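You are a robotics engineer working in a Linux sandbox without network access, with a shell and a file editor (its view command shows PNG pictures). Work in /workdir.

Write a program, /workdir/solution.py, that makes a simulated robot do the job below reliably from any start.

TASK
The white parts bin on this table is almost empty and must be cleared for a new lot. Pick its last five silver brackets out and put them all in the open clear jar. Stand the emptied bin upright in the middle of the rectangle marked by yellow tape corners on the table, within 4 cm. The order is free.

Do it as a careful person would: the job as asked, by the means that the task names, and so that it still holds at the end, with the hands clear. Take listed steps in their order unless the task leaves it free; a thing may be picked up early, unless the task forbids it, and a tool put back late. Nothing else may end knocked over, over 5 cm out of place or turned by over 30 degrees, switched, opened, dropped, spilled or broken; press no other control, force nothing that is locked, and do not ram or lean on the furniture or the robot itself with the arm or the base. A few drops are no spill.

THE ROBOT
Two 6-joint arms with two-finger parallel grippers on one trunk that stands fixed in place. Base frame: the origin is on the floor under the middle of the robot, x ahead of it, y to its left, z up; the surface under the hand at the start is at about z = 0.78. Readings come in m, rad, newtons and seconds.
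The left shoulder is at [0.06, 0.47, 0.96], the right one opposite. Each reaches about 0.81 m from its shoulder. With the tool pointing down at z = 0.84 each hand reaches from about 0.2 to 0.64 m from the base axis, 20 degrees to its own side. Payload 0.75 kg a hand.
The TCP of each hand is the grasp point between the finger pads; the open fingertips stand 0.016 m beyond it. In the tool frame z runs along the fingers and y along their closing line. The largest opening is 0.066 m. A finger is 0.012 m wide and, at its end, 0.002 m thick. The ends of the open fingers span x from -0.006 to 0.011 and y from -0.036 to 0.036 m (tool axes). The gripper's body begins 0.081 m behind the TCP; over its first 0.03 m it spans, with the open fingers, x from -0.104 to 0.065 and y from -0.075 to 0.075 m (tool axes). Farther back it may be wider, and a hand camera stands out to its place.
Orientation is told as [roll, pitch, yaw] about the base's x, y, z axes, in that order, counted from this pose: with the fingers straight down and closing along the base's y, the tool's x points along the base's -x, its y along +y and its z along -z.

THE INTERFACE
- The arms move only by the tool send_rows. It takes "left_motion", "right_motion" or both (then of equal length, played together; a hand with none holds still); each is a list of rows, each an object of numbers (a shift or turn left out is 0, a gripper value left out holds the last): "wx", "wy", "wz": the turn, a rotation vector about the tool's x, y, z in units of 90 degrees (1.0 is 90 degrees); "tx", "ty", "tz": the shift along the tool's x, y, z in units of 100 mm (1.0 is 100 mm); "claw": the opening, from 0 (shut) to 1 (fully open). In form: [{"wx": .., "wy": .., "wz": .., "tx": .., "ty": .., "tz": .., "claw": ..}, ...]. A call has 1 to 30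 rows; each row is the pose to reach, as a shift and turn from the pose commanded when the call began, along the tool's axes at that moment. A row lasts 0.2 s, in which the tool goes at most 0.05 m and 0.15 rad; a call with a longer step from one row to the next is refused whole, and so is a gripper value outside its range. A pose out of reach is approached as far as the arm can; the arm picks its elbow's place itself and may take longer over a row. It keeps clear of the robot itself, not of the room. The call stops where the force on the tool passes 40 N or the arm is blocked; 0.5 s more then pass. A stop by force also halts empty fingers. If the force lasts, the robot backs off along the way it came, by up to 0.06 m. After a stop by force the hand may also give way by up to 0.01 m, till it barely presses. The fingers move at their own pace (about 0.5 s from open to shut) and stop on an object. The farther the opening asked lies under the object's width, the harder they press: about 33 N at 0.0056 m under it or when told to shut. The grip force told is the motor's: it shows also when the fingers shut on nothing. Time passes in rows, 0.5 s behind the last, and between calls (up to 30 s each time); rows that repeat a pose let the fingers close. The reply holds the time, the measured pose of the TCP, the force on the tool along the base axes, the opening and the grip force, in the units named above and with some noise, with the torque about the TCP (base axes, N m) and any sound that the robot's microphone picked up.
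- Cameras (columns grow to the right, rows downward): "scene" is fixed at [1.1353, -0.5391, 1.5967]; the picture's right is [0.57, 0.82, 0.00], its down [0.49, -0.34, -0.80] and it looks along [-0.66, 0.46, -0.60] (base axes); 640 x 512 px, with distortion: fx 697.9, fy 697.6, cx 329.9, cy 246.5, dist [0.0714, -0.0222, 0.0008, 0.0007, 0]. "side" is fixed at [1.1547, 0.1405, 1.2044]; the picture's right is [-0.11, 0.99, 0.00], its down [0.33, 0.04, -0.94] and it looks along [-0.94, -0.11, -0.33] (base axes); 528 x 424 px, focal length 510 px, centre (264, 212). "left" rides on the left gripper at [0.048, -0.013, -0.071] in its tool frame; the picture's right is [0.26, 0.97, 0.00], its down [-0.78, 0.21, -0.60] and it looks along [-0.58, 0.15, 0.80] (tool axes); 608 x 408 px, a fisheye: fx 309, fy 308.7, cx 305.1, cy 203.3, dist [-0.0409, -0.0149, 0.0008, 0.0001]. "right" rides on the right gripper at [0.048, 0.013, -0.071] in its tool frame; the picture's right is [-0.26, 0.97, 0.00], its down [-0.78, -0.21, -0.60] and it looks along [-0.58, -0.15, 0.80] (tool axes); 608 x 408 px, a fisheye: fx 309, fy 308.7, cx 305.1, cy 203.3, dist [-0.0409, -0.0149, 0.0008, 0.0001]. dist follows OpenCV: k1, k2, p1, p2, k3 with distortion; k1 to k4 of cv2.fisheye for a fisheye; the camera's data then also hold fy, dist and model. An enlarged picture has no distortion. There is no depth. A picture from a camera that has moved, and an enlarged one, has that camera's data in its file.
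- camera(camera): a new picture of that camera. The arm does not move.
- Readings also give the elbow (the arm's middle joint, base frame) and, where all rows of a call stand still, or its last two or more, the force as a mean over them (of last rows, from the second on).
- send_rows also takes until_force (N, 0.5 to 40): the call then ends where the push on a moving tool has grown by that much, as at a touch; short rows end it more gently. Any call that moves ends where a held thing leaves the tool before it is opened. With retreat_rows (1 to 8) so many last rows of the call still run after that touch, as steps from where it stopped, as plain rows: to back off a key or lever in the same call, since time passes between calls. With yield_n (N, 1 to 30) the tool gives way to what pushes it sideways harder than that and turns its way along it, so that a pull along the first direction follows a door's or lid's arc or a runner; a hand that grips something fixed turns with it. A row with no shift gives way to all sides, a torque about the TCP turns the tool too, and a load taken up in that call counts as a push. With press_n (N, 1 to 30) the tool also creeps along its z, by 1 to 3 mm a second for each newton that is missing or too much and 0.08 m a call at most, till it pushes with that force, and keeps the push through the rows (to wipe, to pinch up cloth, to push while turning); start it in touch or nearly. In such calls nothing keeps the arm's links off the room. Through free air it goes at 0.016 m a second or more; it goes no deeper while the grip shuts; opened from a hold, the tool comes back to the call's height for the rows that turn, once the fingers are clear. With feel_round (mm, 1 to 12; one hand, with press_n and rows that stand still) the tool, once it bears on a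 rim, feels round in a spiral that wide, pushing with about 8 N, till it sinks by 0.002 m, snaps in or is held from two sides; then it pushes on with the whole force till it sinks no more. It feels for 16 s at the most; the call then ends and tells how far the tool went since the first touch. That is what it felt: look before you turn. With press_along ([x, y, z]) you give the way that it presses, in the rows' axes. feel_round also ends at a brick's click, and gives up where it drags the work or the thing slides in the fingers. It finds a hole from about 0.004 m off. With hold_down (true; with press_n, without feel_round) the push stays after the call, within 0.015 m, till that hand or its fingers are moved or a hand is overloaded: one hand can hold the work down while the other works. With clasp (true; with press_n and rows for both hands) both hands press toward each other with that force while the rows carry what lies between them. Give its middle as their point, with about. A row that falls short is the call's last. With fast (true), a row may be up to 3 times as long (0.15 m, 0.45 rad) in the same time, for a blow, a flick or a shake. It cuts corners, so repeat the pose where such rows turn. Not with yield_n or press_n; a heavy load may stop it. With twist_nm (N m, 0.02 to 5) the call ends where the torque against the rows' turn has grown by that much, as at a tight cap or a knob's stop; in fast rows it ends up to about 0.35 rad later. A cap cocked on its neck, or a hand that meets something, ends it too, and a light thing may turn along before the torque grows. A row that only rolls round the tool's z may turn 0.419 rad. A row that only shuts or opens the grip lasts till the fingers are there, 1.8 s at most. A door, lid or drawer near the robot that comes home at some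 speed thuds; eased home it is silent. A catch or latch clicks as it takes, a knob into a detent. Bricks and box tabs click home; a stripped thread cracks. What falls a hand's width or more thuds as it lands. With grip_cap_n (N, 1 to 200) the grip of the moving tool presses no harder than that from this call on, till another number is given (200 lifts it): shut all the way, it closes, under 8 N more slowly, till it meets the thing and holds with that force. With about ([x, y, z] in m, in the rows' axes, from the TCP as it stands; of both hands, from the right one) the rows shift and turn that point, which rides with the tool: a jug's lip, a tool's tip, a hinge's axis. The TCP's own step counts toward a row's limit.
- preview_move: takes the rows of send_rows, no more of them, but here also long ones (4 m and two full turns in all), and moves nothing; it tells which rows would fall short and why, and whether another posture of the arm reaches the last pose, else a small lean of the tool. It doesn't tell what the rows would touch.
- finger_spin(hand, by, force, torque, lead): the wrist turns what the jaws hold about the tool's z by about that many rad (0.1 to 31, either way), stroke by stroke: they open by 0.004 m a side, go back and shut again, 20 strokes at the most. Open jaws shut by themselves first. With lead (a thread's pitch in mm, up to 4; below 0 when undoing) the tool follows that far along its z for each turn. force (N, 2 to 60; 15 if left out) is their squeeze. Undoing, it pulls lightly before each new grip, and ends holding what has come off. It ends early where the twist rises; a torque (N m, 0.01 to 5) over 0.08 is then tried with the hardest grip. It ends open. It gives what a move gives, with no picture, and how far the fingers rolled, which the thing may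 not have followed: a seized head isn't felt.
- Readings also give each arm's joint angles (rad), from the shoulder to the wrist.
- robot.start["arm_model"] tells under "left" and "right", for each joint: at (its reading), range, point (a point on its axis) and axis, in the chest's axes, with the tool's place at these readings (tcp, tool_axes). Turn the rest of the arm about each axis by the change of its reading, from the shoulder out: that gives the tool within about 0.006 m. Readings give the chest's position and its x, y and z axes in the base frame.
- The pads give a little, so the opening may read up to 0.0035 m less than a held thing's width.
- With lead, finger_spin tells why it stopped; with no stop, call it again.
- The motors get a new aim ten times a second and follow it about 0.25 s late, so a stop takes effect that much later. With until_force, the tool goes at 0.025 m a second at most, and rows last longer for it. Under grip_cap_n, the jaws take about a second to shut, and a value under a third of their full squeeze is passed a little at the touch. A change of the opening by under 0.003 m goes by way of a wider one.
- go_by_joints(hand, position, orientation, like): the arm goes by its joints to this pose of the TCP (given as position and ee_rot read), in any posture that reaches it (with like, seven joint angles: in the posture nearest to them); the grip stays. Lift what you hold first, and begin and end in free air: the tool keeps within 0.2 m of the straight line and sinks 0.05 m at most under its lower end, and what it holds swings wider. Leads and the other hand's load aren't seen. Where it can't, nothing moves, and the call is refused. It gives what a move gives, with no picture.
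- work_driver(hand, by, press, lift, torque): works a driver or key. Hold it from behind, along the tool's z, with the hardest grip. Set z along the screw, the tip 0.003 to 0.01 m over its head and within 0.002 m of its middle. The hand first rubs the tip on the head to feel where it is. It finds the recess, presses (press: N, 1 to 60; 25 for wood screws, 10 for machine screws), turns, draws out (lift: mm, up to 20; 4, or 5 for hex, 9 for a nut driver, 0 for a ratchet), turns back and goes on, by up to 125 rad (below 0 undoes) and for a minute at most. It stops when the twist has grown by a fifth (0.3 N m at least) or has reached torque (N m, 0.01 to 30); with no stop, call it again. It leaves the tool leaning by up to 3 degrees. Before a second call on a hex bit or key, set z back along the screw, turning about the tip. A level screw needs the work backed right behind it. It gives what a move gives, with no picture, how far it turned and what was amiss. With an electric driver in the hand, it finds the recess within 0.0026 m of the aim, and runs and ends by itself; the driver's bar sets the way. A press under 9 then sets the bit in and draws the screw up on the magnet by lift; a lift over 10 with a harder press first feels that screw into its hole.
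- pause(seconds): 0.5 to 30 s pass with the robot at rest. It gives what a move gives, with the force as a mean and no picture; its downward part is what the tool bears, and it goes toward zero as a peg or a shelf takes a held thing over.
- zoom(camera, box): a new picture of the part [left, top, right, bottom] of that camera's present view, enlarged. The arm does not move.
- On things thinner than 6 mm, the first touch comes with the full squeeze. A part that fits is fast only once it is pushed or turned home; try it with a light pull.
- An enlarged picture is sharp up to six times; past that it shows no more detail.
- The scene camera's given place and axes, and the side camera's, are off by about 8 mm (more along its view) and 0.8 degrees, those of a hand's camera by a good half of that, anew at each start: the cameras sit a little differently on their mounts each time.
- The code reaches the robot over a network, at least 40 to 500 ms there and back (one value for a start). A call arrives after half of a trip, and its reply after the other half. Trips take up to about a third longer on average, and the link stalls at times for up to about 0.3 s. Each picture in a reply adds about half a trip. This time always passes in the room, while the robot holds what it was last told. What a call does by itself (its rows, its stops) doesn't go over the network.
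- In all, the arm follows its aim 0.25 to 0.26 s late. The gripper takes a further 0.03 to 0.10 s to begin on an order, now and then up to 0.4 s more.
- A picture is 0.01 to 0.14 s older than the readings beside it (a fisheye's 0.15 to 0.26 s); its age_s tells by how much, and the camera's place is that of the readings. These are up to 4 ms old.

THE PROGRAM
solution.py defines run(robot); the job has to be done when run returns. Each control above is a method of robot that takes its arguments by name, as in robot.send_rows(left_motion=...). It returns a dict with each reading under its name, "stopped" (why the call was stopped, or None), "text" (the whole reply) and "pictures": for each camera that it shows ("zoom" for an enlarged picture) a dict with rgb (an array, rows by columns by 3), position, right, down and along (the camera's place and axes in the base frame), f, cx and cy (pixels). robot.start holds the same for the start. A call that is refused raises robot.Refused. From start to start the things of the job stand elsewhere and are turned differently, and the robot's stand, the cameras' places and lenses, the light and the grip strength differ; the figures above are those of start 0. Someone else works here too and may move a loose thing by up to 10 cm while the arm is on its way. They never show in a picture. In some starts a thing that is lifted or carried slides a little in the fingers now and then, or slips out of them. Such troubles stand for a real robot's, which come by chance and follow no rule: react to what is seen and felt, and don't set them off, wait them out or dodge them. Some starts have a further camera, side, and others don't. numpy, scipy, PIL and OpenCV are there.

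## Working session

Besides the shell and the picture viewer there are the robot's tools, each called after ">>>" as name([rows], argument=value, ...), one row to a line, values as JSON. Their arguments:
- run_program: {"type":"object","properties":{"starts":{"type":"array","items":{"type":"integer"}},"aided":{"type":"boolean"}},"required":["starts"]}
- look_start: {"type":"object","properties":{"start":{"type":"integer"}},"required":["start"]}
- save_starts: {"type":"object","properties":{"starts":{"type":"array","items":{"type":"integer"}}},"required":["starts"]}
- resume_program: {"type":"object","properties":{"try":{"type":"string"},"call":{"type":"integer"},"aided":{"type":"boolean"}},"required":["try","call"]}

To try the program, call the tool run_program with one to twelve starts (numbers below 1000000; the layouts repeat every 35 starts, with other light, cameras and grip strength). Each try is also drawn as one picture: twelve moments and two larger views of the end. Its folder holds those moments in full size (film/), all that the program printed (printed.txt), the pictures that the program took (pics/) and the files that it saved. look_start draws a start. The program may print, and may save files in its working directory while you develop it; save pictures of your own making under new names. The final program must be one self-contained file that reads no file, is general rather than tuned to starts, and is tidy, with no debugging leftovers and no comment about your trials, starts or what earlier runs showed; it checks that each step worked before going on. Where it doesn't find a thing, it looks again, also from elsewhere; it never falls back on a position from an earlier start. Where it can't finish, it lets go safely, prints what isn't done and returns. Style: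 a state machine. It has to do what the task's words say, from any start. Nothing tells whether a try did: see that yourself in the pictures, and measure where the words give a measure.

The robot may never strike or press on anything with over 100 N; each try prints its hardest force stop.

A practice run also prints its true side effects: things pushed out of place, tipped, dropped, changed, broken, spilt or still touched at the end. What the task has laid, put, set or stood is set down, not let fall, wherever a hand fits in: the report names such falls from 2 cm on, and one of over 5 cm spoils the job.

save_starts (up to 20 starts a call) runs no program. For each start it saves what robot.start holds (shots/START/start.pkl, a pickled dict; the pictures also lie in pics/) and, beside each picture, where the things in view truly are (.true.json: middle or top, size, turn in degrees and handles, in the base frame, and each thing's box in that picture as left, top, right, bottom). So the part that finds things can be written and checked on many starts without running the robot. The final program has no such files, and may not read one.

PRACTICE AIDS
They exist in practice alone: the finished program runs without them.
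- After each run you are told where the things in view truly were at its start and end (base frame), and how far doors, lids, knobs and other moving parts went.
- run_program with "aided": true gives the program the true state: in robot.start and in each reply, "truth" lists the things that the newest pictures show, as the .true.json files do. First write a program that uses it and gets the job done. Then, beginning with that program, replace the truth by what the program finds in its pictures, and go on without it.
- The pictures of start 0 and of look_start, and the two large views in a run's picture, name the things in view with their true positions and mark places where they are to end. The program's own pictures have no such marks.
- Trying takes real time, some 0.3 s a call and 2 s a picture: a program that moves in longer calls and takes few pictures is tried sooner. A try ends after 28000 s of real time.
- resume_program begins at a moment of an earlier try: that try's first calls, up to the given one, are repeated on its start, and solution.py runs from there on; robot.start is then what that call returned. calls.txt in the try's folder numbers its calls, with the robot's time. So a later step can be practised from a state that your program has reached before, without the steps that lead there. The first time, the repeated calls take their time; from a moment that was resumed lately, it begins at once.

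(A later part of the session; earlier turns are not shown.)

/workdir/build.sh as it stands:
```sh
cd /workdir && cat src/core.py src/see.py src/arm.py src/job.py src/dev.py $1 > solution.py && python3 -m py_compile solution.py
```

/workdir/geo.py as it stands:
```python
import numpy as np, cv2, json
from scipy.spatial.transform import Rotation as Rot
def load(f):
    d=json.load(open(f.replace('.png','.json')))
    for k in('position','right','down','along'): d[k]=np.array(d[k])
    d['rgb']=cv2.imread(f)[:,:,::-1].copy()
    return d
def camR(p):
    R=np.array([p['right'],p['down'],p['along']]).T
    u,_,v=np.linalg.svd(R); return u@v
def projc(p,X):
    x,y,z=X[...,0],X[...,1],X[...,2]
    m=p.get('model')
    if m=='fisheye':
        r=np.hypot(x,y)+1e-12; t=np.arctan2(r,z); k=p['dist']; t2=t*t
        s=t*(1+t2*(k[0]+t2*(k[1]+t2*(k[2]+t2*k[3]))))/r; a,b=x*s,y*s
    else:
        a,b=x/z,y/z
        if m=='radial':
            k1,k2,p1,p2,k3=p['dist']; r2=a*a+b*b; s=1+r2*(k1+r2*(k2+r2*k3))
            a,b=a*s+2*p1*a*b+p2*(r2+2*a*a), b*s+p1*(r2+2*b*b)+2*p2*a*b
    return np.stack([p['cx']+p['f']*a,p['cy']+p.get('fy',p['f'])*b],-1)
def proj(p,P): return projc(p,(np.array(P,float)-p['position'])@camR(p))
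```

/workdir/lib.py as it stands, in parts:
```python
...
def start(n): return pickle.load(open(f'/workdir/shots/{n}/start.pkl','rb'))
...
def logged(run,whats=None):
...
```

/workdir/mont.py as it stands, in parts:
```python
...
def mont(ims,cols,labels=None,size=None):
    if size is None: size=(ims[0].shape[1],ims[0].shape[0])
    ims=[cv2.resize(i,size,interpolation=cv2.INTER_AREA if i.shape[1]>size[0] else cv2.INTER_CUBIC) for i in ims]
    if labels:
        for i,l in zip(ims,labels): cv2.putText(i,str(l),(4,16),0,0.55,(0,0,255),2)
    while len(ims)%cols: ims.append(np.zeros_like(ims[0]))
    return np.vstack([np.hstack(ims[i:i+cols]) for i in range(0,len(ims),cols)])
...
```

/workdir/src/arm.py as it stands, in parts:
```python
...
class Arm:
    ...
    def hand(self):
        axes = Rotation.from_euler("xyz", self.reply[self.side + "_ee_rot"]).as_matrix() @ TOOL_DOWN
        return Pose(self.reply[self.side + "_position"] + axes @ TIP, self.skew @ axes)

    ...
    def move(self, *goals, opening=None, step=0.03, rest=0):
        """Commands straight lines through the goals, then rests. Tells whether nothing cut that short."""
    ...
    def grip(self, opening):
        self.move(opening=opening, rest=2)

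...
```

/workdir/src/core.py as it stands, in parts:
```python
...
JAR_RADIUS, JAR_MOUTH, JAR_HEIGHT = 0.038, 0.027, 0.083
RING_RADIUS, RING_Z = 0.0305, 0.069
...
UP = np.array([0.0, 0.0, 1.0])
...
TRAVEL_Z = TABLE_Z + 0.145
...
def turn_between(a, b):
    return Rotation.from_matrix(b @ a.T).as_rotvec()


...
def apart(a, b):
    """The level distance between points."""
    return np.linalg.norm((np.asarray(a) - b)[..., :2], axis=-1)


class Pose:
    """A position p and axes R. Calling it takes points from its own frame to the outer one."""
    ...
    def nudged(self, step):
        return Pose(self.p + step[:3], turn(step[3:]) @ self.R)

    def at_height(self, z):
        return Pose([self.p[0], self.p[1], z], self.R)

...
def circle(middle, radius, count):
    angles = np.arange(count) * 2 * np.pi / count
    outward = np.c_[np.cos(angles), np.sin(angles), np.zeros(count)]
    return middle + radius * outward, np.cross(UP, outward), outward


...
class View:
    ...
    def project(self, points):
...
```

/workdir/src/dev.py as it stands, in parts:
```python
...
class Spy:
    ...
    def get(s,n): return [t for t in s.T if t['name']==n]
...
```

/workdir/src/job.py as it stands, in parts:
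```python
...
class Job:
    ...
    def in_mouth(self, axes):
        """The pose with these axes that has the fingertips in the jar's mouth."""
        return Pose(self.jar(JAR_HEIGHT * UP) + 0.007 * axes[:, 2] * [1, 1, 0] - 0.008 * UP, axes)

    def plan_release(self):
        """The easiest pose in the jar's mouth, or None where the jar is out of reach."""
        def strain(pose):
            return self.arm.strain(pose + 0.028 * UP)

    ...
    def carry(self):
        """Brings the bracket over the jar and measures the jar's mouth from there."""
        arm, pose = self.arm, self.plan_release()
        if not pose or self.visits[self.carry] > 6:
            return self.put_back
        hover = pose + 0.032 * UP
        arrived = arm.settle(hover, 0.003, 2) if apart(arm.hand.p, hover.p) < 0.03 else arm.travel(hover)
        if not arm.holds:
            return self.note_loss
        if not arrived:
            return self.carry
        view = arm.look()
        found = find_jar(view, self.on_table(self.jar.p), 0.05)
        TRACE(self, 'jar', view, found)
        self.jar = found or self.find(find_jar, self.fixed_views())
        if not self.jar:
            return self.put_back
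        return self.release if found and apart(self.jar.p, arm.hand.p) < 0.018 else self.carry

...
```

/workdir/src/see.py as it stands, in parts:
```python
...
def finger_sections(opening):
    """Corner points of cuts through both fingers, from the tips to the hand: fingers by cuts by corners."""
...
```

View /workdir/runs/019_start16/film.png

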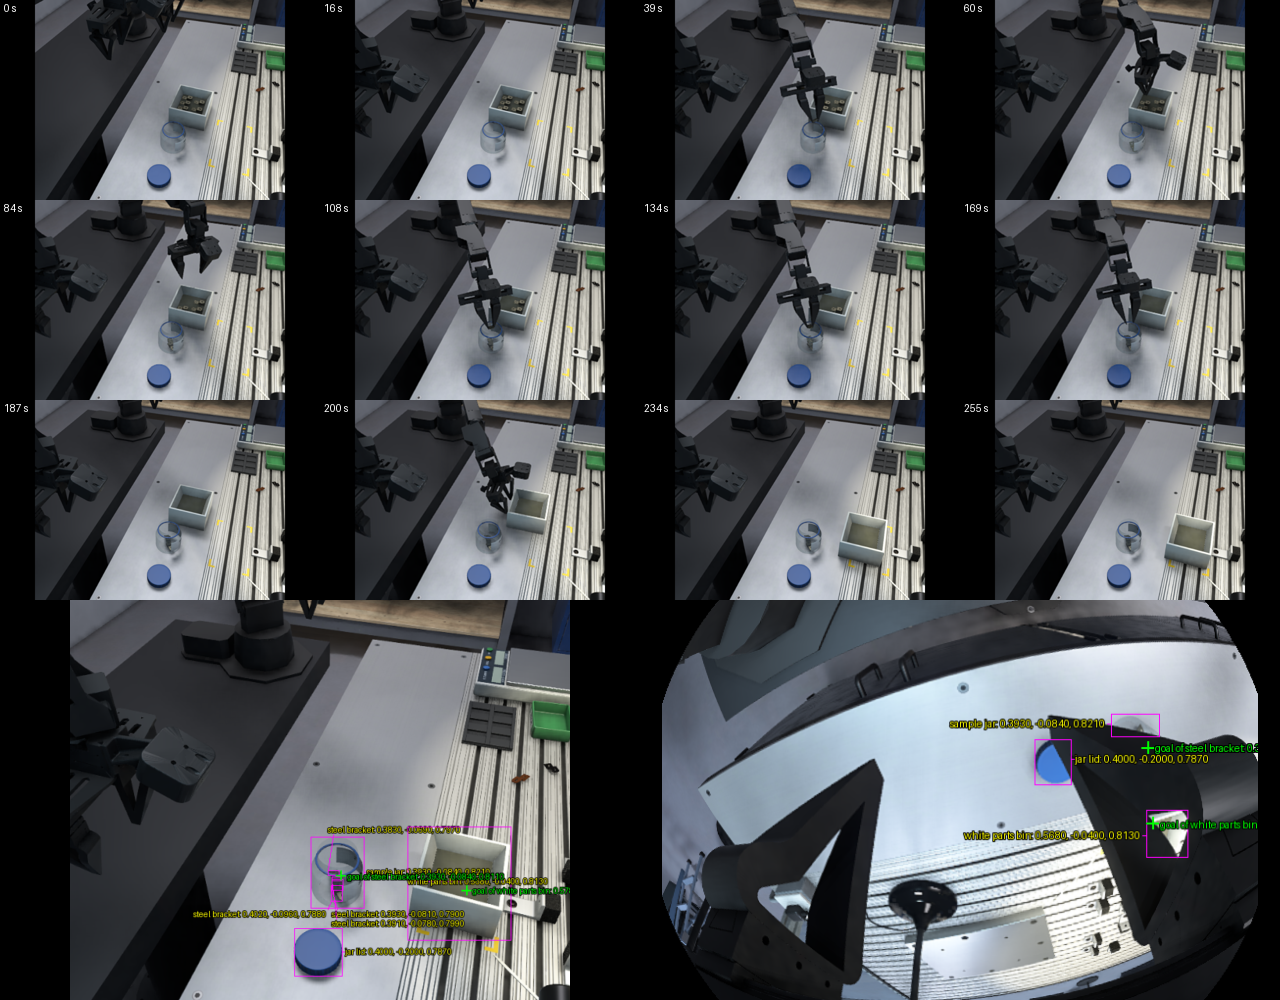

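```bash
cd /workdir; cat > t12.py <<'E'
from lib import *
ims=[]
L=[(v,e) for v,e in logged('runs/019_start16',('jar',))]
for v,e in (L[1],L[2],L[5]):
    im=v.rgb[:,:,::-1].astype('uint8').copy(); im=cv2.resize(im,None,fx=2,fy=2,interpolation=cv2.INTER_CUBIC)
    J=Pose(e['arg'])
    for r,z,c in((RING_RADIUS,RING_Z,(0,255,0)),(JAR_MOUTH,JAR_HEIGHT,(0,0,255))):
        for q in v.project(J(circle(z*UP,r,40)[0]))*2+0.5: cv2.circle(im,tuple(q.round().astype(int).tolist()),2,c,-1)
    f=v.hand(finger_sections(e['opening']+0.005)).reshape(-1,3); f=f[f[:,2]<J.p[2]+JAR_HEIGHT]
    print(e['n'],e['opening'],len(f) and apart(f,J.p).max())
    ims.append(im[80:700,300:940])
cv2.imwrite('v/a.png',mont.mont(ims,3,size=(480,465)))
E
python3 t12.py; sed -n 26,35p runs/019_start16/calls.txt
```

```text
27 0.0142 0
31 0.0142 0.021162794898715954
52 0.0136 0.021294487019911417
26 42.6 s send_rows
27 42.9 s camera
28 44.4 s send_rows
29 45.8 s send_rows
30 46.8 s send_rows
31 47.1 s camera
32 48.7 s send_rows
33 49.9 s send_rows
34 51.1 s send_rows
35 53.5 s send_rows
```

View /workdir/v/a.png

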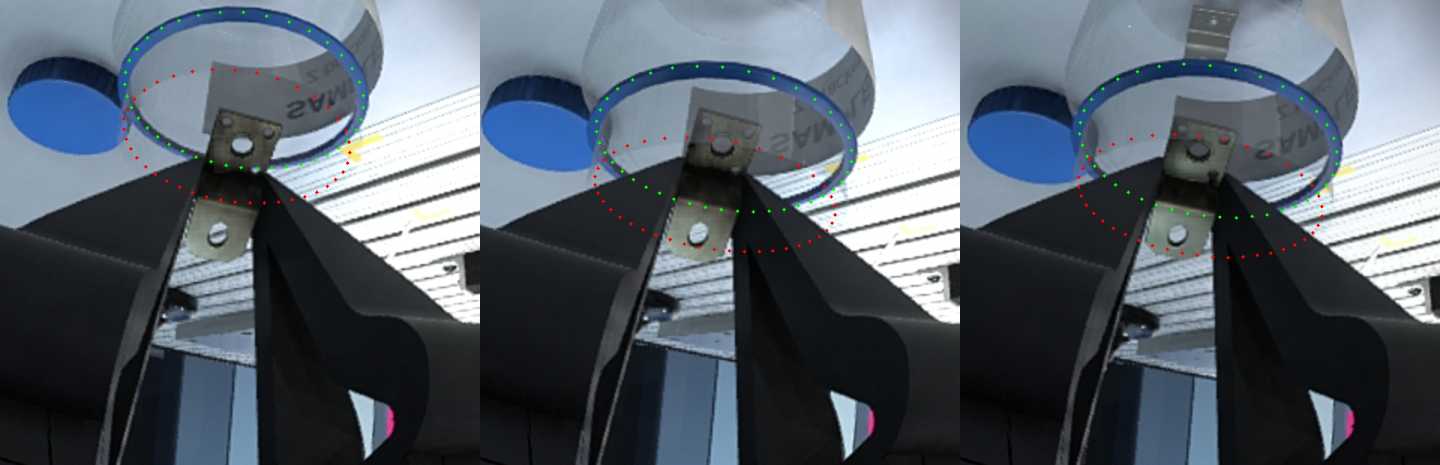

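```bash
cd /workdir; python3 - <<'E'
s=open('src/job.py').read()
s=s.replace("0.007 * axes[:, 2] * [1, 1, 0] - 0.008 * UP","0.007 * axes[:, 2] * [1, 1, 0] - 0.005 * UP").replace("pose + 0.028 * UP","pose + 0.025 * UP").replace("hover = pose + 0.032 * UP","hover = pose + 0.03 * UP")
open('src/job.py','w').write(s)
E
cat > hook_slip.py <<'E'
def HOOK(job):
    S=job.robot; rng=np.random.default_rng(int(abs(S.start['left_position'][0])*1e4)+SEED); real=job.carry
    when=set(rng.choice(5,2,replace=False).tolist())|{5}; count=[0]
    def carry():
        arm=job.arm
        if job.visits[job.carry]==1:
            count[0]+=1
            if count[0]-1 in when:
                pose=job.plan_release()+0.03*UP; a=arm.command; ch=np.r_[pose.p-a.p,turn_between(a.R,pose.R)]
                u=rng.uniform(-0.15,0.85)
                arm.move(a.nudged(ch*max(u,0)).at_height(TRAVEL_Z)); arm.grip(0.02); arm.grip(0); arm.move(rest=2)
                S.camera(camera='scene')
                print(f'  drop {count[0]} u={u:.2f} at',arm.hand.p[:2].round(3),'on table:',[(t['centre'][:2],t['yaw'],t['tilt']) for t in S.get('steel bracket') if t['centre'][2]<0.81 and apart(t['centre'],job.jar.p)>0.04],'in jar',sum(t['centre'][2]<0.82 and apart(t['centre'],job.jar.p)<0.04 for t in S.get('steel bracket')),'counted',job.in_jar)
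                return job.note_loss
        return real()
    job.carry=carry
SEED=0
E
sh build.sh hook_slip.py
```

```text
(no output)
```

>>> run_program(starts=[0,1,2,3,6,7,16,22], aided=true)

```text
start 0: the program ran to its end; ended at 277 s after 206 calls; force stops 0; side effects: none; picture: runs/020_start0/film.png
truly, at the start (base frame, m): steel bracket middle [0.398, 0.1, 0.824], turned 0.0 degrees; sample jar middle [0.398, -0.031, 0.821], turned 178.0 degrees; steel bracket middle [0.398, 0.127, 0.824], turned 0.0 degrees; steel bracket middle [0.398, 0.073, 0.824], turned 0.0 degrees; steel bracket middle [0.442, 0.118, 0.824], turned 0.0 degrees; steel bracket middle [0.442, 0.082, 0.824], turned 0.0 degrees; white parts bin middle [0.42, 0.1, 0.813], turned -90.0 degrees; yellow tape marks top [0.578, 0.02, 0.78], turned -90.0 degrees; jar lid middle [0.4, -0.15, 0.787], turned -90.0 degrees; rusty bracket middle [0.65, 0.315, 0.784], turned -127.0 degrees; pocket tray middle [0.582, 0.48, 0.784], turned -90.0 degrees
truly, at the end (base frame, m): steel bracket middle [0.396, -0.028, 0.791], turned -55.0 degrees; sample jar middle [0.399, -0.033, 0.821], turned 178.0 degrees; steel bracket middle [0.396, -0.036, 0.79], turned -64.0 degrees; steel bracket middle [0.408, -0.052, 0.8], turned -62.0 degrees; steel bracket middle [0.397, -0.034, 0.801], turned -62.0 degrees; steel bracket middle [0.41, -0.043, 0.788], turned 85.0 degrees; white parts bin middle [0.557, 0.02, 0.813], turned -89.0 degrees; yellow tape marks top [0.578, 0.02, 0.78], turned -90.0 degrees; jar lid middle [0.4, -0.15, 0.787], turned -90.0 degrees
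truly, parts that move: left cupboard right door turns from 0 (shut) to 100 (open) degrees: 0 at the start, 0 to 0 on the way, 0 at the end; index button slides from 0 (shut) to 3 (open) mm: -0 at the start, -0 to -0 on the way, -0 at the end
  MOVED 21 pick tcp [0.404 0.127 0.835] bracket [0.399, 0.096, 0.824] 1/0 d4; bracket [0.4, 0.07, 0.824] 1/0 d4; bracket [0.443, 0.115, 0.824] 1/0 d3; bracket [0.443, 0.079, 0.824] 1/0 d3; bin [0.421, 0.097, 0.813] -89/0 d3
  drop 1 u=-0.05 at [0.397 0.131] on table: [] in jar 0 counted 0
  drop 2 u=0.29 at [0.402 0.063] on table: [] in jar 0 counted 0
  MOVED 101 pick tcp [0.423 0.069 0.836] bracket [0.393, 0.081, 0.825] 4/24 d6
  MOVED 102 pick tcp [0.418 0.073 0.926] bracket [0.392, 0.085, 0.825] 1/24 d4
  drop 6 u=0.32 at [0.43  0.068] on table: [] in jar 3 counted 3
visits next_chore:3 prepare:2 survey:2 choose_bracket:10 approach:9 pick:8 carry:8 note_loss:3 release:5 note_miss:1 plan_push:3 push:2 finish:1

start 1: the program ran to its end; ended at 792 s after 483 calls; force stops 0; side effects: none; picture: runs/020_start1/film.png
truly, at the start (base frame, m): steel bracket middle [0.398, 0.05, 0.824], turned 0.0 degrees; sample jar middle [0.394, -0.101, 0.821], turned -115.0 degrees; steel bracket middle [0.398, 0.077, 0.824], turned 0.0 degrees; steel bracket middle [0.398, 0.023, 0.824], turned 0.0 degrees; steel bracket middle [0.442, 0.068, 0.824], turned 0.0 degrees; steel bracket middle [0.442, 0.032, 0.824], turned 0.0 degrees; white parts bin middle [0.42, 0.05, 0.813], turned -90.0 degrees; yellow tape marks top [0.578, -0.03, 0.78], turned -90.0 degrees; jar lid middle [0.4, -0.2, 0.787], turned -90.0 degrees; rusty bracket middle [0.65, 0.265, 0.784], turned -127.0 degrees
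truly, at the end (base frame, m): steel bracket middle [0.388, -0.105, 0.788], turned -42.0 degrees; sample jar middle [0.381, -0.122, 0.821], turned -107.0 degrees; steel bracket middle [0.367, -0.136, 0.791], turned -78.0 degrees; steel bracket middle [0.382, -0.12, 0.79], turned -49.0 degrees; steel bracket middle [0.378, -0.12, 0.798], turned 31.0 degrees; steel bracket middle [0.383, -0.122, 0.788], turned -47.0 degrees; white parts bin middle [0.574, -0.029, 0.813], turned -91.0 degrees; yellow tape marks top [0.578, -0.03, 0.78], turned -90.0 degrees; jar lid middle [0.4, -0.2, 0.787], turned -90.0 degrees
truly, parts that move: right cupboard left door turns from 0 (shut) to 100 (open) degrees: 0 at the start, 0 to 0 on the way, 0 at the end; lamp button slides from 0 (shut) to 2 (open) mm: -0 at the start, -0 to -0 on the way, -0 at the end; lamp head turns from -30 (shut) to 45 (open) degrees: 45 at the start, 45 to 45 on the way, 45 at the end; left cupboard right door turns from 0 (shut) to 100 (open) degrees: 0 at the start, 0 to 0 on the way, 0 at the end; index button slides from 0 (shut) to 3 (open) mm: -0 at the start, -0 to -0 on the way, -0 at the end
  drop 1 u=0.50 at [ 0.398 -0.013] on table: [] in jar 0 counted 0
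  MOVED 79 pick tcp [0.441 0.071 0.926] bracket [0.427, 0.061, 0.824] 100/0 d7
  drop 4 u=0.62 at [ 0.415 -0.038] on table: [([0.481, -0.045], -47.0, 180)] in jar 2 counted 2
  MOVED 93 pick tcp [0.4   0.048 0.838] bin [0.422, 0.046, 0.813] -89/0 d4
  MOVED 103 release tcp [ 0.386 -0.097  0.871] jar [0.39, -0.101, 0.821] -113/0 d4
  drop 6 u=0.50 at [ 0.408 -0.021] on table: [([0.346, -0.056], 134.0, 0), ([0.481, -0.045], -47.0, 180)] in jar 3 counted 3
  !! 155 release tcp [ 0.39  -0.099  0.878] ['stopped in row 1 (left hand): the held thing left the tool; the commanded pose is now the measured one']
  MOVED 241 search_table tcp [ 0.47  -0.049  0.921] jar [0.387, -0.103, 0.821] -113/0 d5
  MOVED 419 pick tcp [ 0.474 -0.022  0.824] bin [0.566, -0.03, 0.813] -92/0 d6
  MOVED 425 search_table tcp [ 0.459 -0.04   0.922] jar [0.385, -0.109, 0.821] -107/0 d6
  MOVED 437 search_table tcp [ 0.474 -0.05   0.921] jar [0.384, -0.119, 0.821] -107/0 d9
visits next_chore:6 prepare:5 survey:5 choose_bracket:12 approach:18 pick:13 carry:9 note_loss:4 release:5 search_table:80 note_miss:10 plan_push:3 push:2 finish:1
Not done: only 4 of 5 brackets are known to be in the jar.

start 2: the program ran to its end; ended at 595 s after 406 calls; force stops 0; side effects: none; picture: runs/020_start2/film.png
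truly, at the start (base frame, m): steel bracket middle [0.398, 0.05, 0.824], turned 0.0 degrees; sample jar middle [0.405, -0.076, 0.821], turned -100.0 degrees; steel bracket middle [0.398, 0.077, 0.824], turned 0.0 degrees; steel bracket middle [0.398, 0.023, 0.824], turned 0.0 degrees; steel bracket middle [0.442, 0.068, 0.824], turned 0.0 degrees; steel bracket middle [0.442, 0.032, 0.824], turned 0.0 degrees; white parts bin middle [0.42, 0.05, 0.813], turned -90.0 degrees; yellow tape marks top [0.578, -0.03, 0.78], turned -90.0 degrees; jar lid middle [0.4, -0.2, 0.787], turned -90.0 degrees; rusty bracket middle [0.65, 0.265, 0.784], turned -127.0 degrees
truly, at the end (base frame, m): steel bracket middle [0.415, -0.091, 0.788], turned -36.0 degrees; sample jar middle [0.407, -0.089, 0.821], turned -98.0 degrees; steel bracket middle [0.403, -0.109, 0.789], turned 170.0 degrees; steel bracket middle [0.413, -0.069, 0.788], turned -14.0 degrees; steel bracket middle [0.394, -0.047, 0.784], turned -171.0 degrees; steel bracket middle [0.411, -0.092, 0.79], turned -41.0 degrees; white parts bin middle [0.565, -0.039, 0.813], turned -92.0 degrees; yellow tape marks top [0.578, -0.03, 0.78], turned -90.0 degrees; jar lid middle [0.4, -0.2, 0.787], turned -90.0 degrees
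truly, parts that move: lamp button slides from 0 (shut) to 2 (open) mm: -0 at the start, -0 to -0 on the way, -0 at the end; left cupboard right door turns from 0 (shut) to 100 (open) degrees: 0 at the start, 0 to 0 on the way, 0 at the end; index button slides from 0 (shut) to 3 (open) mm: -0 at the start, -0 to -0 on the way, -0 at the end
  drop 2 u=-0.09 at [0.395 0.055] on table: [] in jar 1 counted 1
  drop 4 u=0.13 at [0.402 0.042] on table: [] in jar 2 counted 2
  drop 6 u=0.78 at [ 0.42  -0.037] on table: [([0.39, -0.028], -171.0, 180)] in jar 3 counted 3
  MOVED 288 pick tcp [ 0.398 -0.015  0.807] bracket [0.392, -0.035, 0.784] -174/179 d7
  MOVED 300 pick tcp [ 0.398 -0.019  0.808] jar [0.407, -0.088, 0.821] -98/0 d10; bracket [0.393, -0.038, 0.785] -174/170 d5
  MOVED 302 search_table tcp [ 0.396 -0.012  0.921] bracket [0.392, -0.035, 0.784] -170/180 d3
  MOVED 310 pick tcp [ 0.404 -0.023  0.807] bracket [0.393, -0.044, 0.784] -170/178 d9
  MOVED 311 pick tcp [ 0.403 -0.023  0.806] bracket [0.394, -0.047, 0.784] -171/180 d3
visits next_chore:6 prepare:5 survey:5 choose_bracket:12 approach:14 pick:10 carry:7 release:4 note_loss:3 search_table:58 plan_push:4 push:3 note_miss:7 finish:1
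Not done: only 4 of 5 brackets are known to be in the jar.

start 3: the program ran to its end; ended at 725 s after 404 calls; force stops 0; side effects: none; picture: runs/020_start3/film.png
truly, at the start (base frame, m): steel bracket middle [0.398, 0.05, 0.824], turned 0.0 degrees; sample jar middle [0.395, -0.095, 0.821], turned 76.0 degrees; steel bracket middle [0.398, 0.077, 0.824], turned 0.0 degrees; steel bracket middle [0.398, 0.023, 0.824], turned 0.0 degrees; steel bracket middle [0.442, 0.068, 0.824], turned 0.0 degrees; steel bracket middle [0.442, 0.032, 0.824], turned 0.0 degrees; white parts bin middle [0.42, 0.05, 0.813], turned -90.0 degrees; yellow tape marks top [0.578, -0.03, 0.78], turned -90.0 degrees; jar lid middle [0.4, -0.2, 0.787], turned -90.0 degrees; rusty bracket middle [0.65, 0.265, 0.784], turned -127.0 degrees
truly, at the end (base frame, m): steel bracket middle [0.395, -0.108, 0.788], turned 73.0 degrees; sample jar middle [0.396, -0.093, 0.821], turned 76.0 degrees; steel bracket middle [0.407, -0.077, 0.789], turned 135.0 degrees; steel bracket middle [0.408, -0.102, 0.79], turned -26.0 degrees; steel bracket middle [0.396, -0.093, 0.792], turned -45.0 degrees; steel bracket middle [0.565, -0.056, 0.824], turned 32.0 degrees; white parts bin middle [0.559, -0.029, 0.813], turned -90.0 degrees; yellow tape marks top [0.578, -0.03, 0.78], turned -90.0 degrees; jar lid middle [0.4, -0.2, 0.787], turned -90.0 degrees
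truly, parts that move: lamp button slides from 0 (shut) to 2 (open) mm: -0 at the start, -0 to -0 on the way, -0 at the end; left cupboard right door turns from 0 (shut) to 100 (open) degrees: 0 at the start, 0 to 0 on the way, 0 at the end; index button slides from 0 (shut) to 3 (open) mm: -0 at the start, -0 to -0 on the way, -0 at the end
  MOVED 21 pick tcp [0.404 0.08  0.836] bracket [0.399, 0.047, 0.824] 0/0 d3; bracket [0.399, 0.019, 0.824] 0/0 d4; bracket [0.443, 0.063, 0.824] -1/0 d5; bracket [0.443, 0.029, 0.824] 0/0 d3; bin [0.421, 0.047, 0.813] -90/0 d3
  drop 4 u=0.49 at [ 0.424 -0.012] on table: [] in jar 3 counted 3
  drop 5 u=0.38 at [ 0.428 -0.014] on table: [] in jar 3 counted 3
  drop 6 u=0.12 at [0.422 0.042] on table: [] in jar 3 counted 3
visits next_chore:6 prepare:5 survey:5 choose_bracket:19 approach:15 pick:7 carry:7 release:4 note_loss:3 search_table:52 plan_push:3 push:2 note_miss:8 finish:1
Not done: only 4 of 5 brackets are known to be in the jar.

start 6: the program ran to its end; ended at 797 s after 490 calls; force stops 0; side effects: none; picture: runs/020_start6/film.png
truly, at the start (base frame, m): steel bracket middle [0.398, 0.05, 0.824], turned 0.0 degrees; sample jar middle [0.4, -0.074, 0.821], turned -73.0 degrees; steel bracket middle [0.398, 0.077, 0.824], turned 0.0 degrees; steel bracket middle [0.398, 0.023, 0.824], turned 0.0 degrees; steel bracket middle [0.442, 0.068, 0.824], turned 0.0 degrees; steel bracket middle [0.442, 0.032, 0.824], turned 0.0 degrees; white parts bin middle [0.42, 0.05, 0.813], turned -90.0 degrees; yellow tape marks top [0.578, -0.03, 0.78], turned -90.0 degrees; jar lid middle [0.4, -0.2, 0.787], turned -90.0 degrees
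truly, at the end (base frame, m): steel bracket middle [0.391, -0.089, 0.791], turned 4.0 degrees; sample jar middle [0.4, -0.074, 0.821], turned -73.0 degrees; steel bracket middle [0.394, -0.061, 0.788], turned -58.0 degrees; steel bracket middle [0.394, -0.071, 0.795], turned 5.0 degrees; steel bracket middle [0.406, -0.086, 0.795], turned -65.0 degrees; steel bracket middle [0.391, -0.069, 0.802], turned -62.0 degrees; white parts bin middle [0.557, -0.035, 0.813], turned -90.0 degrees; yellow tape marks top [0.578, -0.03, 0.78], turned -90.0 degrees; jar lid middle [0.4, -0.2, 0.787], turned -90.0 degrees
truly, parts that move: sample button slides from 0 (shut) to 2 (open) mm: -0 at the start, -0 to -0 on the way, -0 at the end; lamp button slides from 0 (shut) to 2 (open) mm: -0 at the start, -0 to -0 on the way, -0 at the end; left cupboard right door turns from 0 (shut) to 100 (open) degrees: 0 at the start, 0 to 0 on the way, 0 at the end; index button slides from 0 (shut) to 3 (open) mm: -0 at the start, -0 to -0 on the way, -0 at the end
  drop 2 u=-0.05 at [0.394 0.024] on table: [] in jar 1 counted 1
  drop 3 u=0.83 at [ 0.4   -0.057] on table: [] in jar 2 counted 1
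  MOVED 97 pick tcp [0.392 0.03  0.924] bracket [0.438, 0.033, 0.824] -2/0 d4; bin [0.417, 0.052, 0.813] -92/0 d4
  drop 6 u=0.30 at [0.426 0.002] on table: [] in jar 4 counted 3
  MOVED 134 pick tcp [0.443 0.07  0.837] bin [0.422, 0.051, 0.813] -94/0 d5
  MOVED 135 pick tcp [0.442 0.069 0.839] bracket [0.466, 0.066, 0.831] 85/25 d11; bin [0.425, 0.05, 0.813] -95/0 d3
  MOVED 136 choose_bracket tcp [0.439 0.075 0.924] bracket [0.461, 0.07, 0.824] 82/0 d9
  MOVED 147 pick tcp [0.45  0.073 0.853] bracket [0.467, 0.069, 0.825] 83/24 d4; bin [0.43, 0.05, 0.813] -96/0 d5
  !! 147 pick tcp [0.45  0.073 0.853] ['stopped in row 4 (left hand): the held thing left the tool; the commanded pose is now the measured one']
  MOVED 169 choose_bracket tcp [0.409 0.08  0.94 ] bracket [0.44, 0.064, 0.827] 14/90 d83
visits next_chore:6 prepare:5 survey:5 choose_bracket:17 approach:14 pick:10 carry:7 release:4 note_loss:5 note_miss:5 search_table:101 plan_push:3 push:2 finish:1
Not done: only 4 of 5 brackets are known to be in the jar.

start 7: the program ran to its end; ended at 542 s after 400 calls; force stops 0; side effects: none; picture: runs/020_start7/film.png
truly, at the start (base frame, m): steel bracket middle [0.398, 0.1, 0.824], turned 0.0 degrees; sample jar middle [0.399, -0.027, 0.821], turned -78.0 degrees; steel bracket middle [0.398, 0.127, 0.824], turned 0.0 degrees; steel bracket middle [0.398, 0.073, 0.824], turned 0.0 degrees; steel bracket middle [0.442, 0.118, 0.824], turned 0.0 degrees; steel bracket middle [0.442, 0.082, 0.824], turned 0.0 degrees; white parts bin middle [0.42, 0.1, 0.813], turned -90.0 degrees; yellow tape marks top [0.578, 0.02, 0.78], turned -90.0 degrees; jar lid middle [0.4, -0.15, 0.787], turned -90.0 degrees; rusty bracket middle [0.65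, 0.315, 0.784], turned -127.0 degrees; pocket tray middle [0.582, 0.48, 0.784], turned -90.0 degrees
truly, at the end (base frame, m): steel bracket middle [0.39, -0.013, 0.793], turned -159.0 degrees; sample jar middle [0.398, -0.028, 0.821], turned -78.0 degrees; steel bracket middle [0.384, -0.021, 0.788], turned 104.0 degrees; steel bracket middle [0.406, -0.04, 0.789], turned -38.0 degrees; steel bracket middle [0.412, -0.022, 0.79], turned -137.0 degrees; steel bracket middle [0.395, -0.043, 0.791], turned -139.0 degrees; white parts bin middle [0.559, 0.013, 0.813], turned -92.0 degrees; jar lid middle [0.4, -0.15, 0.787], turned -90.0 degrees
truly, parts that move: lamp button slides from 0 (shut) to 2 (open) mm: -0 at the start, -0 to -0 on the way, -0 at the end; left cupboard right door turns from 0 (shut) to 100 (open) degrees: 0 at the start, 0 to 0 on the way, 0 at the end; index button slides from 0 (shut) to 3 (open) mm: -0 at the start, -0 to -0 on the way, -0 at the end; reset button slides from 0 (shut) to 3 (open) mm: -0 at the start, -0 to -0 on the way, -0 at the end
  drop 2 u=0.74 at [0.415 0.01 ] on table: [([0.493, -0.048], -63.0, 180)] in jar 1 counted 1
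  MOVED 61 pick tcp [0.402 0.074 0.834] bracket [0.443, 0.079, 0.824] 1/0 d3; bin [0.421, 0.097, 0.813] -89/0 d3
  drop 3 u=0.15 at [0.398 0.061] on table: [([0.493, -0.048], -63.0, 180)] in jar 1 counted 1
  MOVED 77 pick tcp [0.404 0.097 0.834] bin [0.421, 0.094, 0.813] -89/0 d3
  drop 6 u=0.74 at [ 0.411 -0.   ] on table: [([0.493, -0.048], -63.0, 180), ([0.404, 0.023], 19.0, 90)] in jar 3 counted 3
  !! 323 carry tcp [ 0.404 -0.024  0.921] ['stopped in row 17 (left hand): the held thing left the tool; the commanded pose is now the measured one']
visits next_chore:6 prepare:5 survey:5 choose_bracket:12 approach:10 pick:9 carry:8 release:4 note_loss:4 search_table:80 plan_push:3 push:2 note_miss:2 finish:1
Not done: only 4 of 5 brackets are known to be in the jar.

start 16: the program ran to its end; ended at 488 s after 291 calls; force stops 0; side effects: none; picture: runs/020_start16/film.png
truly, at the start (base frame, m): steel bracket middle [0.408, 0.067, 0.824], turned -2.0 degrees; sample jar middle [0.406, -0.08, 0.821], turned 109.0 degrees; steel bracket middle [0.409, 0.094, 0.824], turned -2.0 degrees; steel bracket middle [0.407, 0.04, 0.824], turned -2.0 degrees; steel bracket middle [0.453, 0.083, 0.824], turned -2.0 degrees; steel bracket middle [0.451, 0.047, 0.824], turned -2.0 degrees; white parts bin middle [0.43, 0.066, 0.813], turned -92.0 degrees; yellow tape marks top [0.578, -0.03, 0.78], turned -90.0 degrees; jar lid middle [0.4, -0.2, 0.787], turned -90.0 degrees; rusty bracket middle [0.65, 0.265, 0.784], turned -127.0 degrees
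truly, at the end (base frame, m): steel bracket middle [0.392, -0.077, 0.792], turned -57.0 degrees; sample jar middle [0.403, -0.082, 0.821], turned 106.0 degrees; steel bracket middle [0.409, -0.088, 0.788], turned -70.0 degrees; steel bracket middle [0.394, -0.084, 0.79], turned -56.0 degrees; steel bracket middle [0.426, -0.039, 0.786], turned -5.0 degrees; steel bracket middle [0.434, -0.046, 0.784], turned -51.0 degrees; white parts bin middle [0.566, -0.039, 0.813], turned -92.0 degrees; jar lid middle [0.4, -0.2, 0.787], turned -90.0 degrees
truly, parts that move: lamp button slides from 0 (shut) to 2 (open) mm: -0 at the start, -0 to -0 on the way, -0 at the end; left cupboard right door turns from 0 (shut) to 100 (open) degrees: 0 at the start, 0 to 0 on the way, 0 at the end
  drop 4 u=0.33 at [0.433 0.025] on table: [] in jar 3 counted 3
  MOVED 103 pick tcp [0.45  0.05  0.921] bracket [0.43, 0.056, 0.907] -6/3 d80
  drop 5 u=0.69 at [ 0.418 -0.046] on table: [([0.426, -0.039], -5.0, 0), ([0.434, -0.046], -51.0, 0)] in jar 3 counted 3
visits next_chore:6 prepare:5 survey:5 choose_bracket:9 approach:5 pick:5 carry:5 release:3 note_loss:2 search_table:52 plan_push:4 push:3 finish:1
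Not done: only 3 of 5 brackets are known to be in the jar.

start 22: the program ran to its end; ended at 628 s after 434 calls; force stops 0; side effects: none; picture: runs/020_start22/film.png
truly, at the start (base frame, m): steel bracket middle [0.398, 0.1, 0.824], turned 0.0 degrees; sample jar middle [0.401, -0.034, 0.821], turned 32.0 degrees; steel bracket middle [0.398, 0.127, 0.824], turned 0.0 degrees; steel bracket middle [0.398, 0.073, 0.824], turned 0.0 degrees; steel bracket middle [0.442, 0.118, 0.824], turned 0.0 degrees; steel bracket middle [0.442, 0.082, 0.824], turned 0.0 degrees; white parts bin middle [0.42, 0.1, 0.813], turned -90.0 degrees; yellow tape marks top [0.578, 0.02, 0.78], turned -90.0 degrees; jar lid middle [0.4, -0.15, 0.787], turned -90.0 degrees; rusty bracket middle [0.65, 0.315, 0.784], turned -127.0 degrees; pocket tray middle [0.582, 0.48, 0.784], turned -90.0 degrees
truly, at the end (base frame, m): steel bracket middle [0.396, -0.039, 0.8], turned -59.0 degrees; sample jar middle [0.398, -0.038, 0.821], turned 32.0 degrees; steel bracket middle [0.398, -0.046, 0.788], turned -66.0 degrees; steel bracket middle [0.432, 0.006, 0.784], turned -44.0 degrees; steel bracket middle [0.399, -0.039, 0.79], turned -50.0 degrees; steel bracket middle [0.386, -0.019, 0.791], turned 24.0 degrees; white parts bin middle [0.559, 0.014, 0.813], turned -90.0 degrees; jar lid middle [0.4, -0.15, 0.787], turned -90.0 degrees
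truly, parts that move: lamp button slides from 0 (shut) to 2 (open) mm: -0 at the start, -0 to -0 on the way, -0 at the end; left cupboard right door turns from 0 (shut) to 100 (open) degrees: 0 at the start, 0 to 0 on the way, 0 at the end; index button slides from 0 (shut) to 3 (open) mm: -0 at the start, -0 to -0 on the way, -0 at the end
  MOVED 21 pick tcp [0.402 0.132 0.836] bracket [0.399, 0.097, 0.824] 0/0 d3; bracket [0.4, 0.069, 0.824] 1/0 d4; bracket [0.443, 0.079, 0.824] 1/0 d3
  drop 2 u=0.72 at [0.403 0.002] on table: [([0.436, 0.013], -70.0, 0)] in jar 1 counted 1
  MOVED 56 pick tcp [0.447 0.119 0.836] bracket [0.437, 0.008, 0.785] -71/24 d5; bracket [0.443, 0.075, 0.824] 2/0 d3; bin [0.42, 0.093, 0.813] -89/0 d3
  drop 5 u=0.05 at [0.44  0.077] on table: [([0.437, 0.008], -71.0, 24)] in jar 3 counted 3
  drop 6 u=0.47 at [0.425 0.033] on table: [([0.438, 0.01], -66.0, 24), ([0.467, 0.0], 85.0, 156)] in jar 3 counted 3
  MOVED 305 pick tcp [0.444 0.019 0.802] bracket [0.43, 0.001, 0.784] -55/0 d11
  MOVED 340 pick tcp [0.43  0.015 0.804] jar [0.398, -0.038, 0.821] 32/0 d4
  MOVED 341 search_table tcp [0.429 0.02  0.921] bracket [0.432, 0.006, 0.784] -44/0 d5
visits next_chore:6 prepare:5 survey:5 choose_bracket:11 approach:11 pick:11 carry:7 release:4 note_loss:3 search_table:81 plan_push:3 push:2 note_miss:4 finish:1
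Not done: only 4 of 5 brackets are known to be in the jar.
```

```bash
cd /workdir; grep -E 'brackets|hover|grasp|next_chore' runs/020_start3/trace.txt | tail -48 | cut -c1-190 | head -40
```

```text
   brackets [(0.31, [0.5625, -0.048], -150, 0.0), (0.2, [0.5359, 0.0115], 172, 1.0)] [92, 113]
   brackets [(0.33, [0.5657, -0.0504], 30, 0.0), (0.19, [0.5237, 0.0], -105, 0.0)] [95, 117]
295 next_chore t 524.2 left hand [0.4912 0.1549 0.9119] w 0.0659 F 0
   brackets [(0.24, [0.5636, -0.0528], -142, 1.0)] [137, 158]
   brackets [(0.23, [0.5318, -0.0621], -172, 1.0)] [97, 115]
   brackets [(0.26, [0.5749, -0.0563], -90, 1.0)] [122, 140]
   brackets [(0.29, [0.5368, -0.0594], 0, 0.9), (0.2, [0.5508, -0.0461], 22, 0.0)] [121, 133]
   grasp [ 0.5368 -0.0594  0.8242] misses 0 axis [ 0.43  0.   -0.9 ] opening 0.02 room [-0.9, 8.8] true []
   hover [(0.2, [0.5424, -0.0671], -68, 0.0)] 
   brackets [(0.22, [0.5477, -0.0581], 22, 0.9)] [94, 131]
   brackets [(0.23, [0.5843, -0.0597], -90, 1.0)] [96, 132]
   brackets [(0.24, [0.5697, -0.0559], 45, 0.9)] [123, 140]
   brackets [(0.27, [0.56, -0.0509], -150, 1.0), (0.22, [0.5411, -0.0642], -180, 0.0)] [119, 132]
   grasp [ 0.56   -0.0509  0.8243] misses 0 axis [ 0.43  0.12 -0.89] opening 0.023 room [1.3, 26.4] true [([0.565, -0.056, 0.824], 32.0, 180)]
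   hover [(0.2, [0.5593, -0.0502], -150, 0.0)] 
   brackets [(0.21, [0.5725, -0.0535], -98, 1.0)] [96, 130]
   brackets [(0.27, [0.5285, -0.0612], -172, 1.0), (0.22, [0.5712, -0.0528], -90, 1.0)] [129, 155]
   grasp [ 0.5285 -0.0612  0.8284] misses 1 axis [ 0.59 -0.13 -0.8 ] opening 0.02 room [-5.7, -1.1] true []
   hover [(0.23, [0.5264, -0.0591], 0, 0.9)] 
   brackets [(0.24, [0.5404, -0.0634], 7, 0.9)] [124, 134]
   brackets [(0.23, [0.5312, -0.0618], -172, 1.0)] [95, 115]
   brackets [(0.28, [0.5651, -0.053], 38, 0.9), (0.26, [0.5294, -0.0649], -172, 1.0)] [118, 139]
   grasp [ 0.5651 -0.053   0.8272] misses 1 axis [ 0.48  0.09 -0.87] opening 0.023 room [3.3, 21.7] true [([0.565, -0.056, 0.824], 32.0, 180)]
   hover [(0.18, [0.5602, -0.0516], -135, 1.0)] 
   brackets [(0.26, [0.5303, -0.0647], -172, 1.0), (0.23, [0.5737, -0.0563], -98, 1.0)] [109, 133]
   grasp [ 0.5303 -0.0647  0.8277] misses 2 axis [ 0.45 -0.05 -0.89] opening 0.023 room [-5.7, 0.9] true []
   hover [(0.25, [0.5303, -0.0703], 90, 0.9)] 
   brackets [(0.25, [0.5291, -0.0646], -172, 1.0)] [115, 133]
   brackets [(0.26, [0.5669, -0.0522], 45, 0.9)] [93, 115]
   brackets [(0.26, [0.5763, -0.0563], -90, 1.0), (0.25, [0.5308, -0.0647], -172, 1.0)] [123, 140]
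   grasp [ 0.5763 -0.0563  0.8272] misses 1 axis [ 0.35  0.3  -0.89] opening 0.023 room [1.4, 40.2] true [([0.565, -0.056, 0.824], 32.0, 180)]
   hover [(0.26, [0.57, -0.0647], -180, 0.9)] 
   brackets [(0.23, [0.5302, -0.0647], -172, 1.0)] [111, 133]
   brackets [(0.24, [0.527, -0.0621], -172, 1.0)] [122, 135]
   brackets [(0.26, [0.5301, -0.0643], -172, 1.0), (0.25, [0.5651, -0.0545], 45, 0.9)] [119, 136]
   grasp [ 0.5301 -0.0643  0.827 ] misses 3 axis [ 0.45 -0.05 -0.89] opening 0.02 room [-3.2, 10.0] true []
   hover [(0.24, [0.5308, -0.0706], 90, 0.9)] 
   brackets [(0.25, [0.5294, -0.0646], -172, 1.0)] [119, 133]
   brackets [(0.24, [0.5244, -0.0617], -172, 1.0)] [101, 135]
   brackets [(0.26, [0.5286, -0.0643], -172, 1.0)] [120, 136]
```

```bash
cd /workdir; for n in 2 16 22; do echo == $n; awk '/search_table/{f=1} f' runs/020_start$n/trace.txt | grep -E '^ *(table|hover|grasp|down)|next_chore|carry t' | grep -vE 'table \[\((0\.[01]|0\.2[0-5]?,)' | cut -c1-200; done
```

```text
== 2
177 next_chore t 228.3 left hand [0.4593 0.1479 0.9136] w 0.0659 F 0
   table [(0.33, [0.3953, -0.033], 7, 1.0), (0.13, [0.4163, -0.0351], 30, 1.0)] 
218 next_chore t 296.1 right hand [ 0.469  -0.141   0.9121] w 0.0659 F 0
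262 next_chore t 365.4 left hand [0.2315 0.2956 1.0397] w 0.0659 F 14
   table [(0.35, [0.396, -0.0218], 7, 1.0), (0.14, [0.4674, -0.0008], -30, 0.0)] 
   grasp [ 0.396  -0.0218  0.7883] misses 0 axis [ 0.15 -0.35 -0.92] opening 0.02 room [33.8, 2.0] true [([0.39, -0.028, 0.784], -171.0, 180)]
   hover [(0.42, [0.3953, -0.0225], 7, 1.0)] 
   down miss [0.3, 0.6, 0.3] lead [-2.2, 2.3, -7.5] axes [ 0.15 -0.35 -0.92]
   table [(0.33, [0.3967, -0.0246], 7, 1.0), (0.13, [0.4674, 0.0104], 150, 0.0)] 
   grasp [ 0.3967 -0.0246  0.79  ] misses 1 axis [ 0.15 -0.35 -0.92] opening 0.02 room [32.5, -0.7] true [([0.391, -0.033, 0.784], -174.0, 180)]
   hover [(0.41, [0.3953, -0.0267], 7, 1.0)] 
   down miss [-0.7, 0.6, -0.6] lead [1.6, 3.1, -7.4] axes [ 0.15 -0.35 -0.92]
   table [(0.38, [0.3974, -0.0274], 7, 1.0), (0.15, [0.4695, 0.0027], -38, 0.0)] 
   grasp [ 0.3974 -0.0274  0.7907] misses 2 axis [ 0.15 -0.35 -0.92] opening 0.023 room [32.1, 3.3] true [([0.392, -0.035, 0.784], -170.0, 180)]
   hover [(0.43, [0.396, -0.0295], 7, 1.0)] 
   down miss [0.5, -0.4, 0.9] lead [-4.0, 2.7, -7.8] axes [ 0.15 -0.35 -0.92]
   table [(0.31, [0.3988, -0.0386], 7, 1.0), (0.14, [0.4709, 0.0013], 142, 0.0)] 
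337 next_chore t 484.1 left hand [0.4577 0.1455 0.9113] w 0.0659 F 0
   grasp [ 0.534  -0.0873  0.8226] misses 0 axis [ 0.15  0.28 -0.95] opening 0.018 room [-4.2, 32.4] true []
   hover [(0.19, [0.5263, -0.0887], 90, 0.9)] 
   table [(0.45, [0.3967, -0.0519], 7, 1.0), (0.11, [0.4121, -0.047], -15, 0.0)] 
   table [(0.32, [0.2578, 0.1573], 82, 0.0), (0.19, [0.2578, 0.1867], -90, 0.0)] 
   grasp [0.2578 0.1573 0.7873] misses 0 axis [ 0.07  0.56 -0.83] opening 0.018 room [171.8, 130.2] true []
   hover [(0.24, [0.2564, 0.1636], -90, 0.0)] 
   table [(0.28, [0.2592, 0.1363], 68, 0.0), (0.24, [0.2578, 0.1538], -98, 0.0)] 
   grasp [0.2592 0.1363 0.7873] misses 0 axis [ 0.17  0.4  -0.9 ] opening 0.018 room [156.9, 134.2] true []
   hover [(0.25, [0.2508, 0.144], -68, 0.0)] 
   table [(0.27, [0.2578, 0.1405], -68, 0.0), (0.19, [0.2592, 0.081], -180, 1.0)] 
   grasp [0.2578 0.1405 0.7873] misses 1 axis [-0.07  0.44 -0.89] opening 0.018 room [149.9, 146.5] true []
   hover [(0.14, [0.2515, 0.1342], -90, 0.0)] 
405 next_chore t 590.8 right hand [ 0.4703 -0.136   0.9226] w 0.066 F 0
== 16
   table [(0.28, [0.4253, -0.0456], -7, 1.0), (0.12, [0.4372, -0.0617], -60, 0.0)] 
140 next_chore t 211.0 left hand [0.486  0.1263 0.9021] w 0.0662 F 0
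174 next_chore t 272.7 right hand [ 0.4807 -0.1448  0.9004] w 0.0658 F 0
219 next_chore t 352.5 left hand [0.2348 0.2975 1.0389] w 0.0662 F 12
   table [(0.32, [0.4239, -0.0421], 0, 1.0), (0.17, [0.4421, -0.061], 120, 1.0)] 
257 next_chore t 420.5 left hand [0.4876 0.1293 0.9048] w 0.0662 F 0
290 next_chore t 483.3 right hand [ 0.4768 -0.148   0.9003] w 0.0658 F 0
== 22
167 next_chore t 224.5 left hand [0.4998 0.179  0.8903] w 0.066 F 0
   table [(0.52, [0.4691, -0.0002], -98, 0.9), (0.19, [0.5629, -0.0205], -7, 0.9)] 
   grasp [ 0.4691 -0.0002  0.7828] misses 0 axis [-0.13  0.59 -0.8 ] opening 0.02 room [23.9, 2.7] true [([0.467, 0.0, 0.785], 85.0, 156)]
   hover [(0.53, [0.4677, -0.0009], -98, 0.9)] 
   down miss [-0.4, -0.2, -0.2] lead [0.5, -3.2, -6.9] axes [-0.13  0.59 -0.8 ]
210 carry t 291.9 right hand [ 0.4654 -0.0049  0.9045] w 0.013 F 10
244 next_chore t 338.8 right hand [ 0.4908 -0.0632  0.9091] w 0.0661 F 0
279 next_chore t 392.8 left hand [0.2331 0.2983 1.0388] w 0.066 F 15
   table [(0.44, [0.4421, 0.0159], 120, 1.0), (0.16, [0.4456, -0.0198], -135, 0.0)] 
   grasp [0.4421 0.0159 0.7861] misses 0 axis [ 0.02 -0.49 -0.87] opening 0.023 room [13.7, 3.8] true [([0.438, 0.009, 0.785], -67.0, 24)]
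   hover [(0.43, [0.4421, 0.0131], -68, 0.9)] 
   down miss [-0.7, -0.1, -0.6] lead [-3.3, 0.6, -7.0] axes [ 0.02 -0.49 -0.87]
   table [(0.52, [0.433, 0.0089], -45, 1.0), (0.14, [0.4519, -0.0212], -53, 0.0)] 
   grasp [0.433  0.0089 0.788 ] misses 1 axis [-0.04 -0.46 -0.89] opening 0.02 room [9.0, -0.5] true [([0.43, -0.001, 0.784], -43.0, 0)]
   hover [(0.52, [0.433, 0.0054], -45, 1.0)] 
   down miss [1.3, -1.9, 5.2] lead [-6.0, 4.2, -18.8] axes [-0.04 -0.46 -0.89]
   table [(0.51, [0.4323, 0.0103], -45, 1.0), (0.15, [0.4456, 0.0173], -53, 0.0)] 
   grasp [0.4323 0.0103 0.7888] misses 2 axis [-0.04 -0.46 -0.89] opening 0.02 room [6.3, 0.1] true [([0.43, -0.001, 0.784], -43.0, 0)]
   hover [(0.51, [0.433, 0.0061], -45, 1.0)] 
   down miss [2.5, -3.0, 5.3] lead [-6.0, 4.3, -17.9] axes [-0.04 -0.46 -0.89]
   table [(0.52, [0.4323, 0.0096], -45, 1.0), (0.17, [0.4463, 0.0159], 128, 0.0)] 
   grasp [0.4323 0.0096 0.7877] misses 3 axis [-0.04 -0.46 -0.89] opening 0.02 room [10.0, -0.5] true [([0.43, -0.001, 0.784], -43.0, 0)]
   hover [(0.5, [0.433, 0.0054], -45, 1.0)] 
   down miss [-1.4, -0.2, -1.1] lead [-0.8, 2.1, -6.6] axes [-0.04 -0.46 -0.89]
   table [(0.49, [0.4351, 0.0166], -45, 1.0), (0.14, [0.4652, 0.0754], -45, 0.0)] 
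   table [(0.54, [0.4335, 0.0105], -45, 1.0), (0.14, [0.4391, 0.0231], -68, 0.0)] 
383 next_chore t 546.4 left hand [0.4987 0.1793 0.8887] w 0.0657 F 0
433 next_chore t 623.3 right hand [ 0.49   -0.0616  0.9066] w 0.0661 F 0
```

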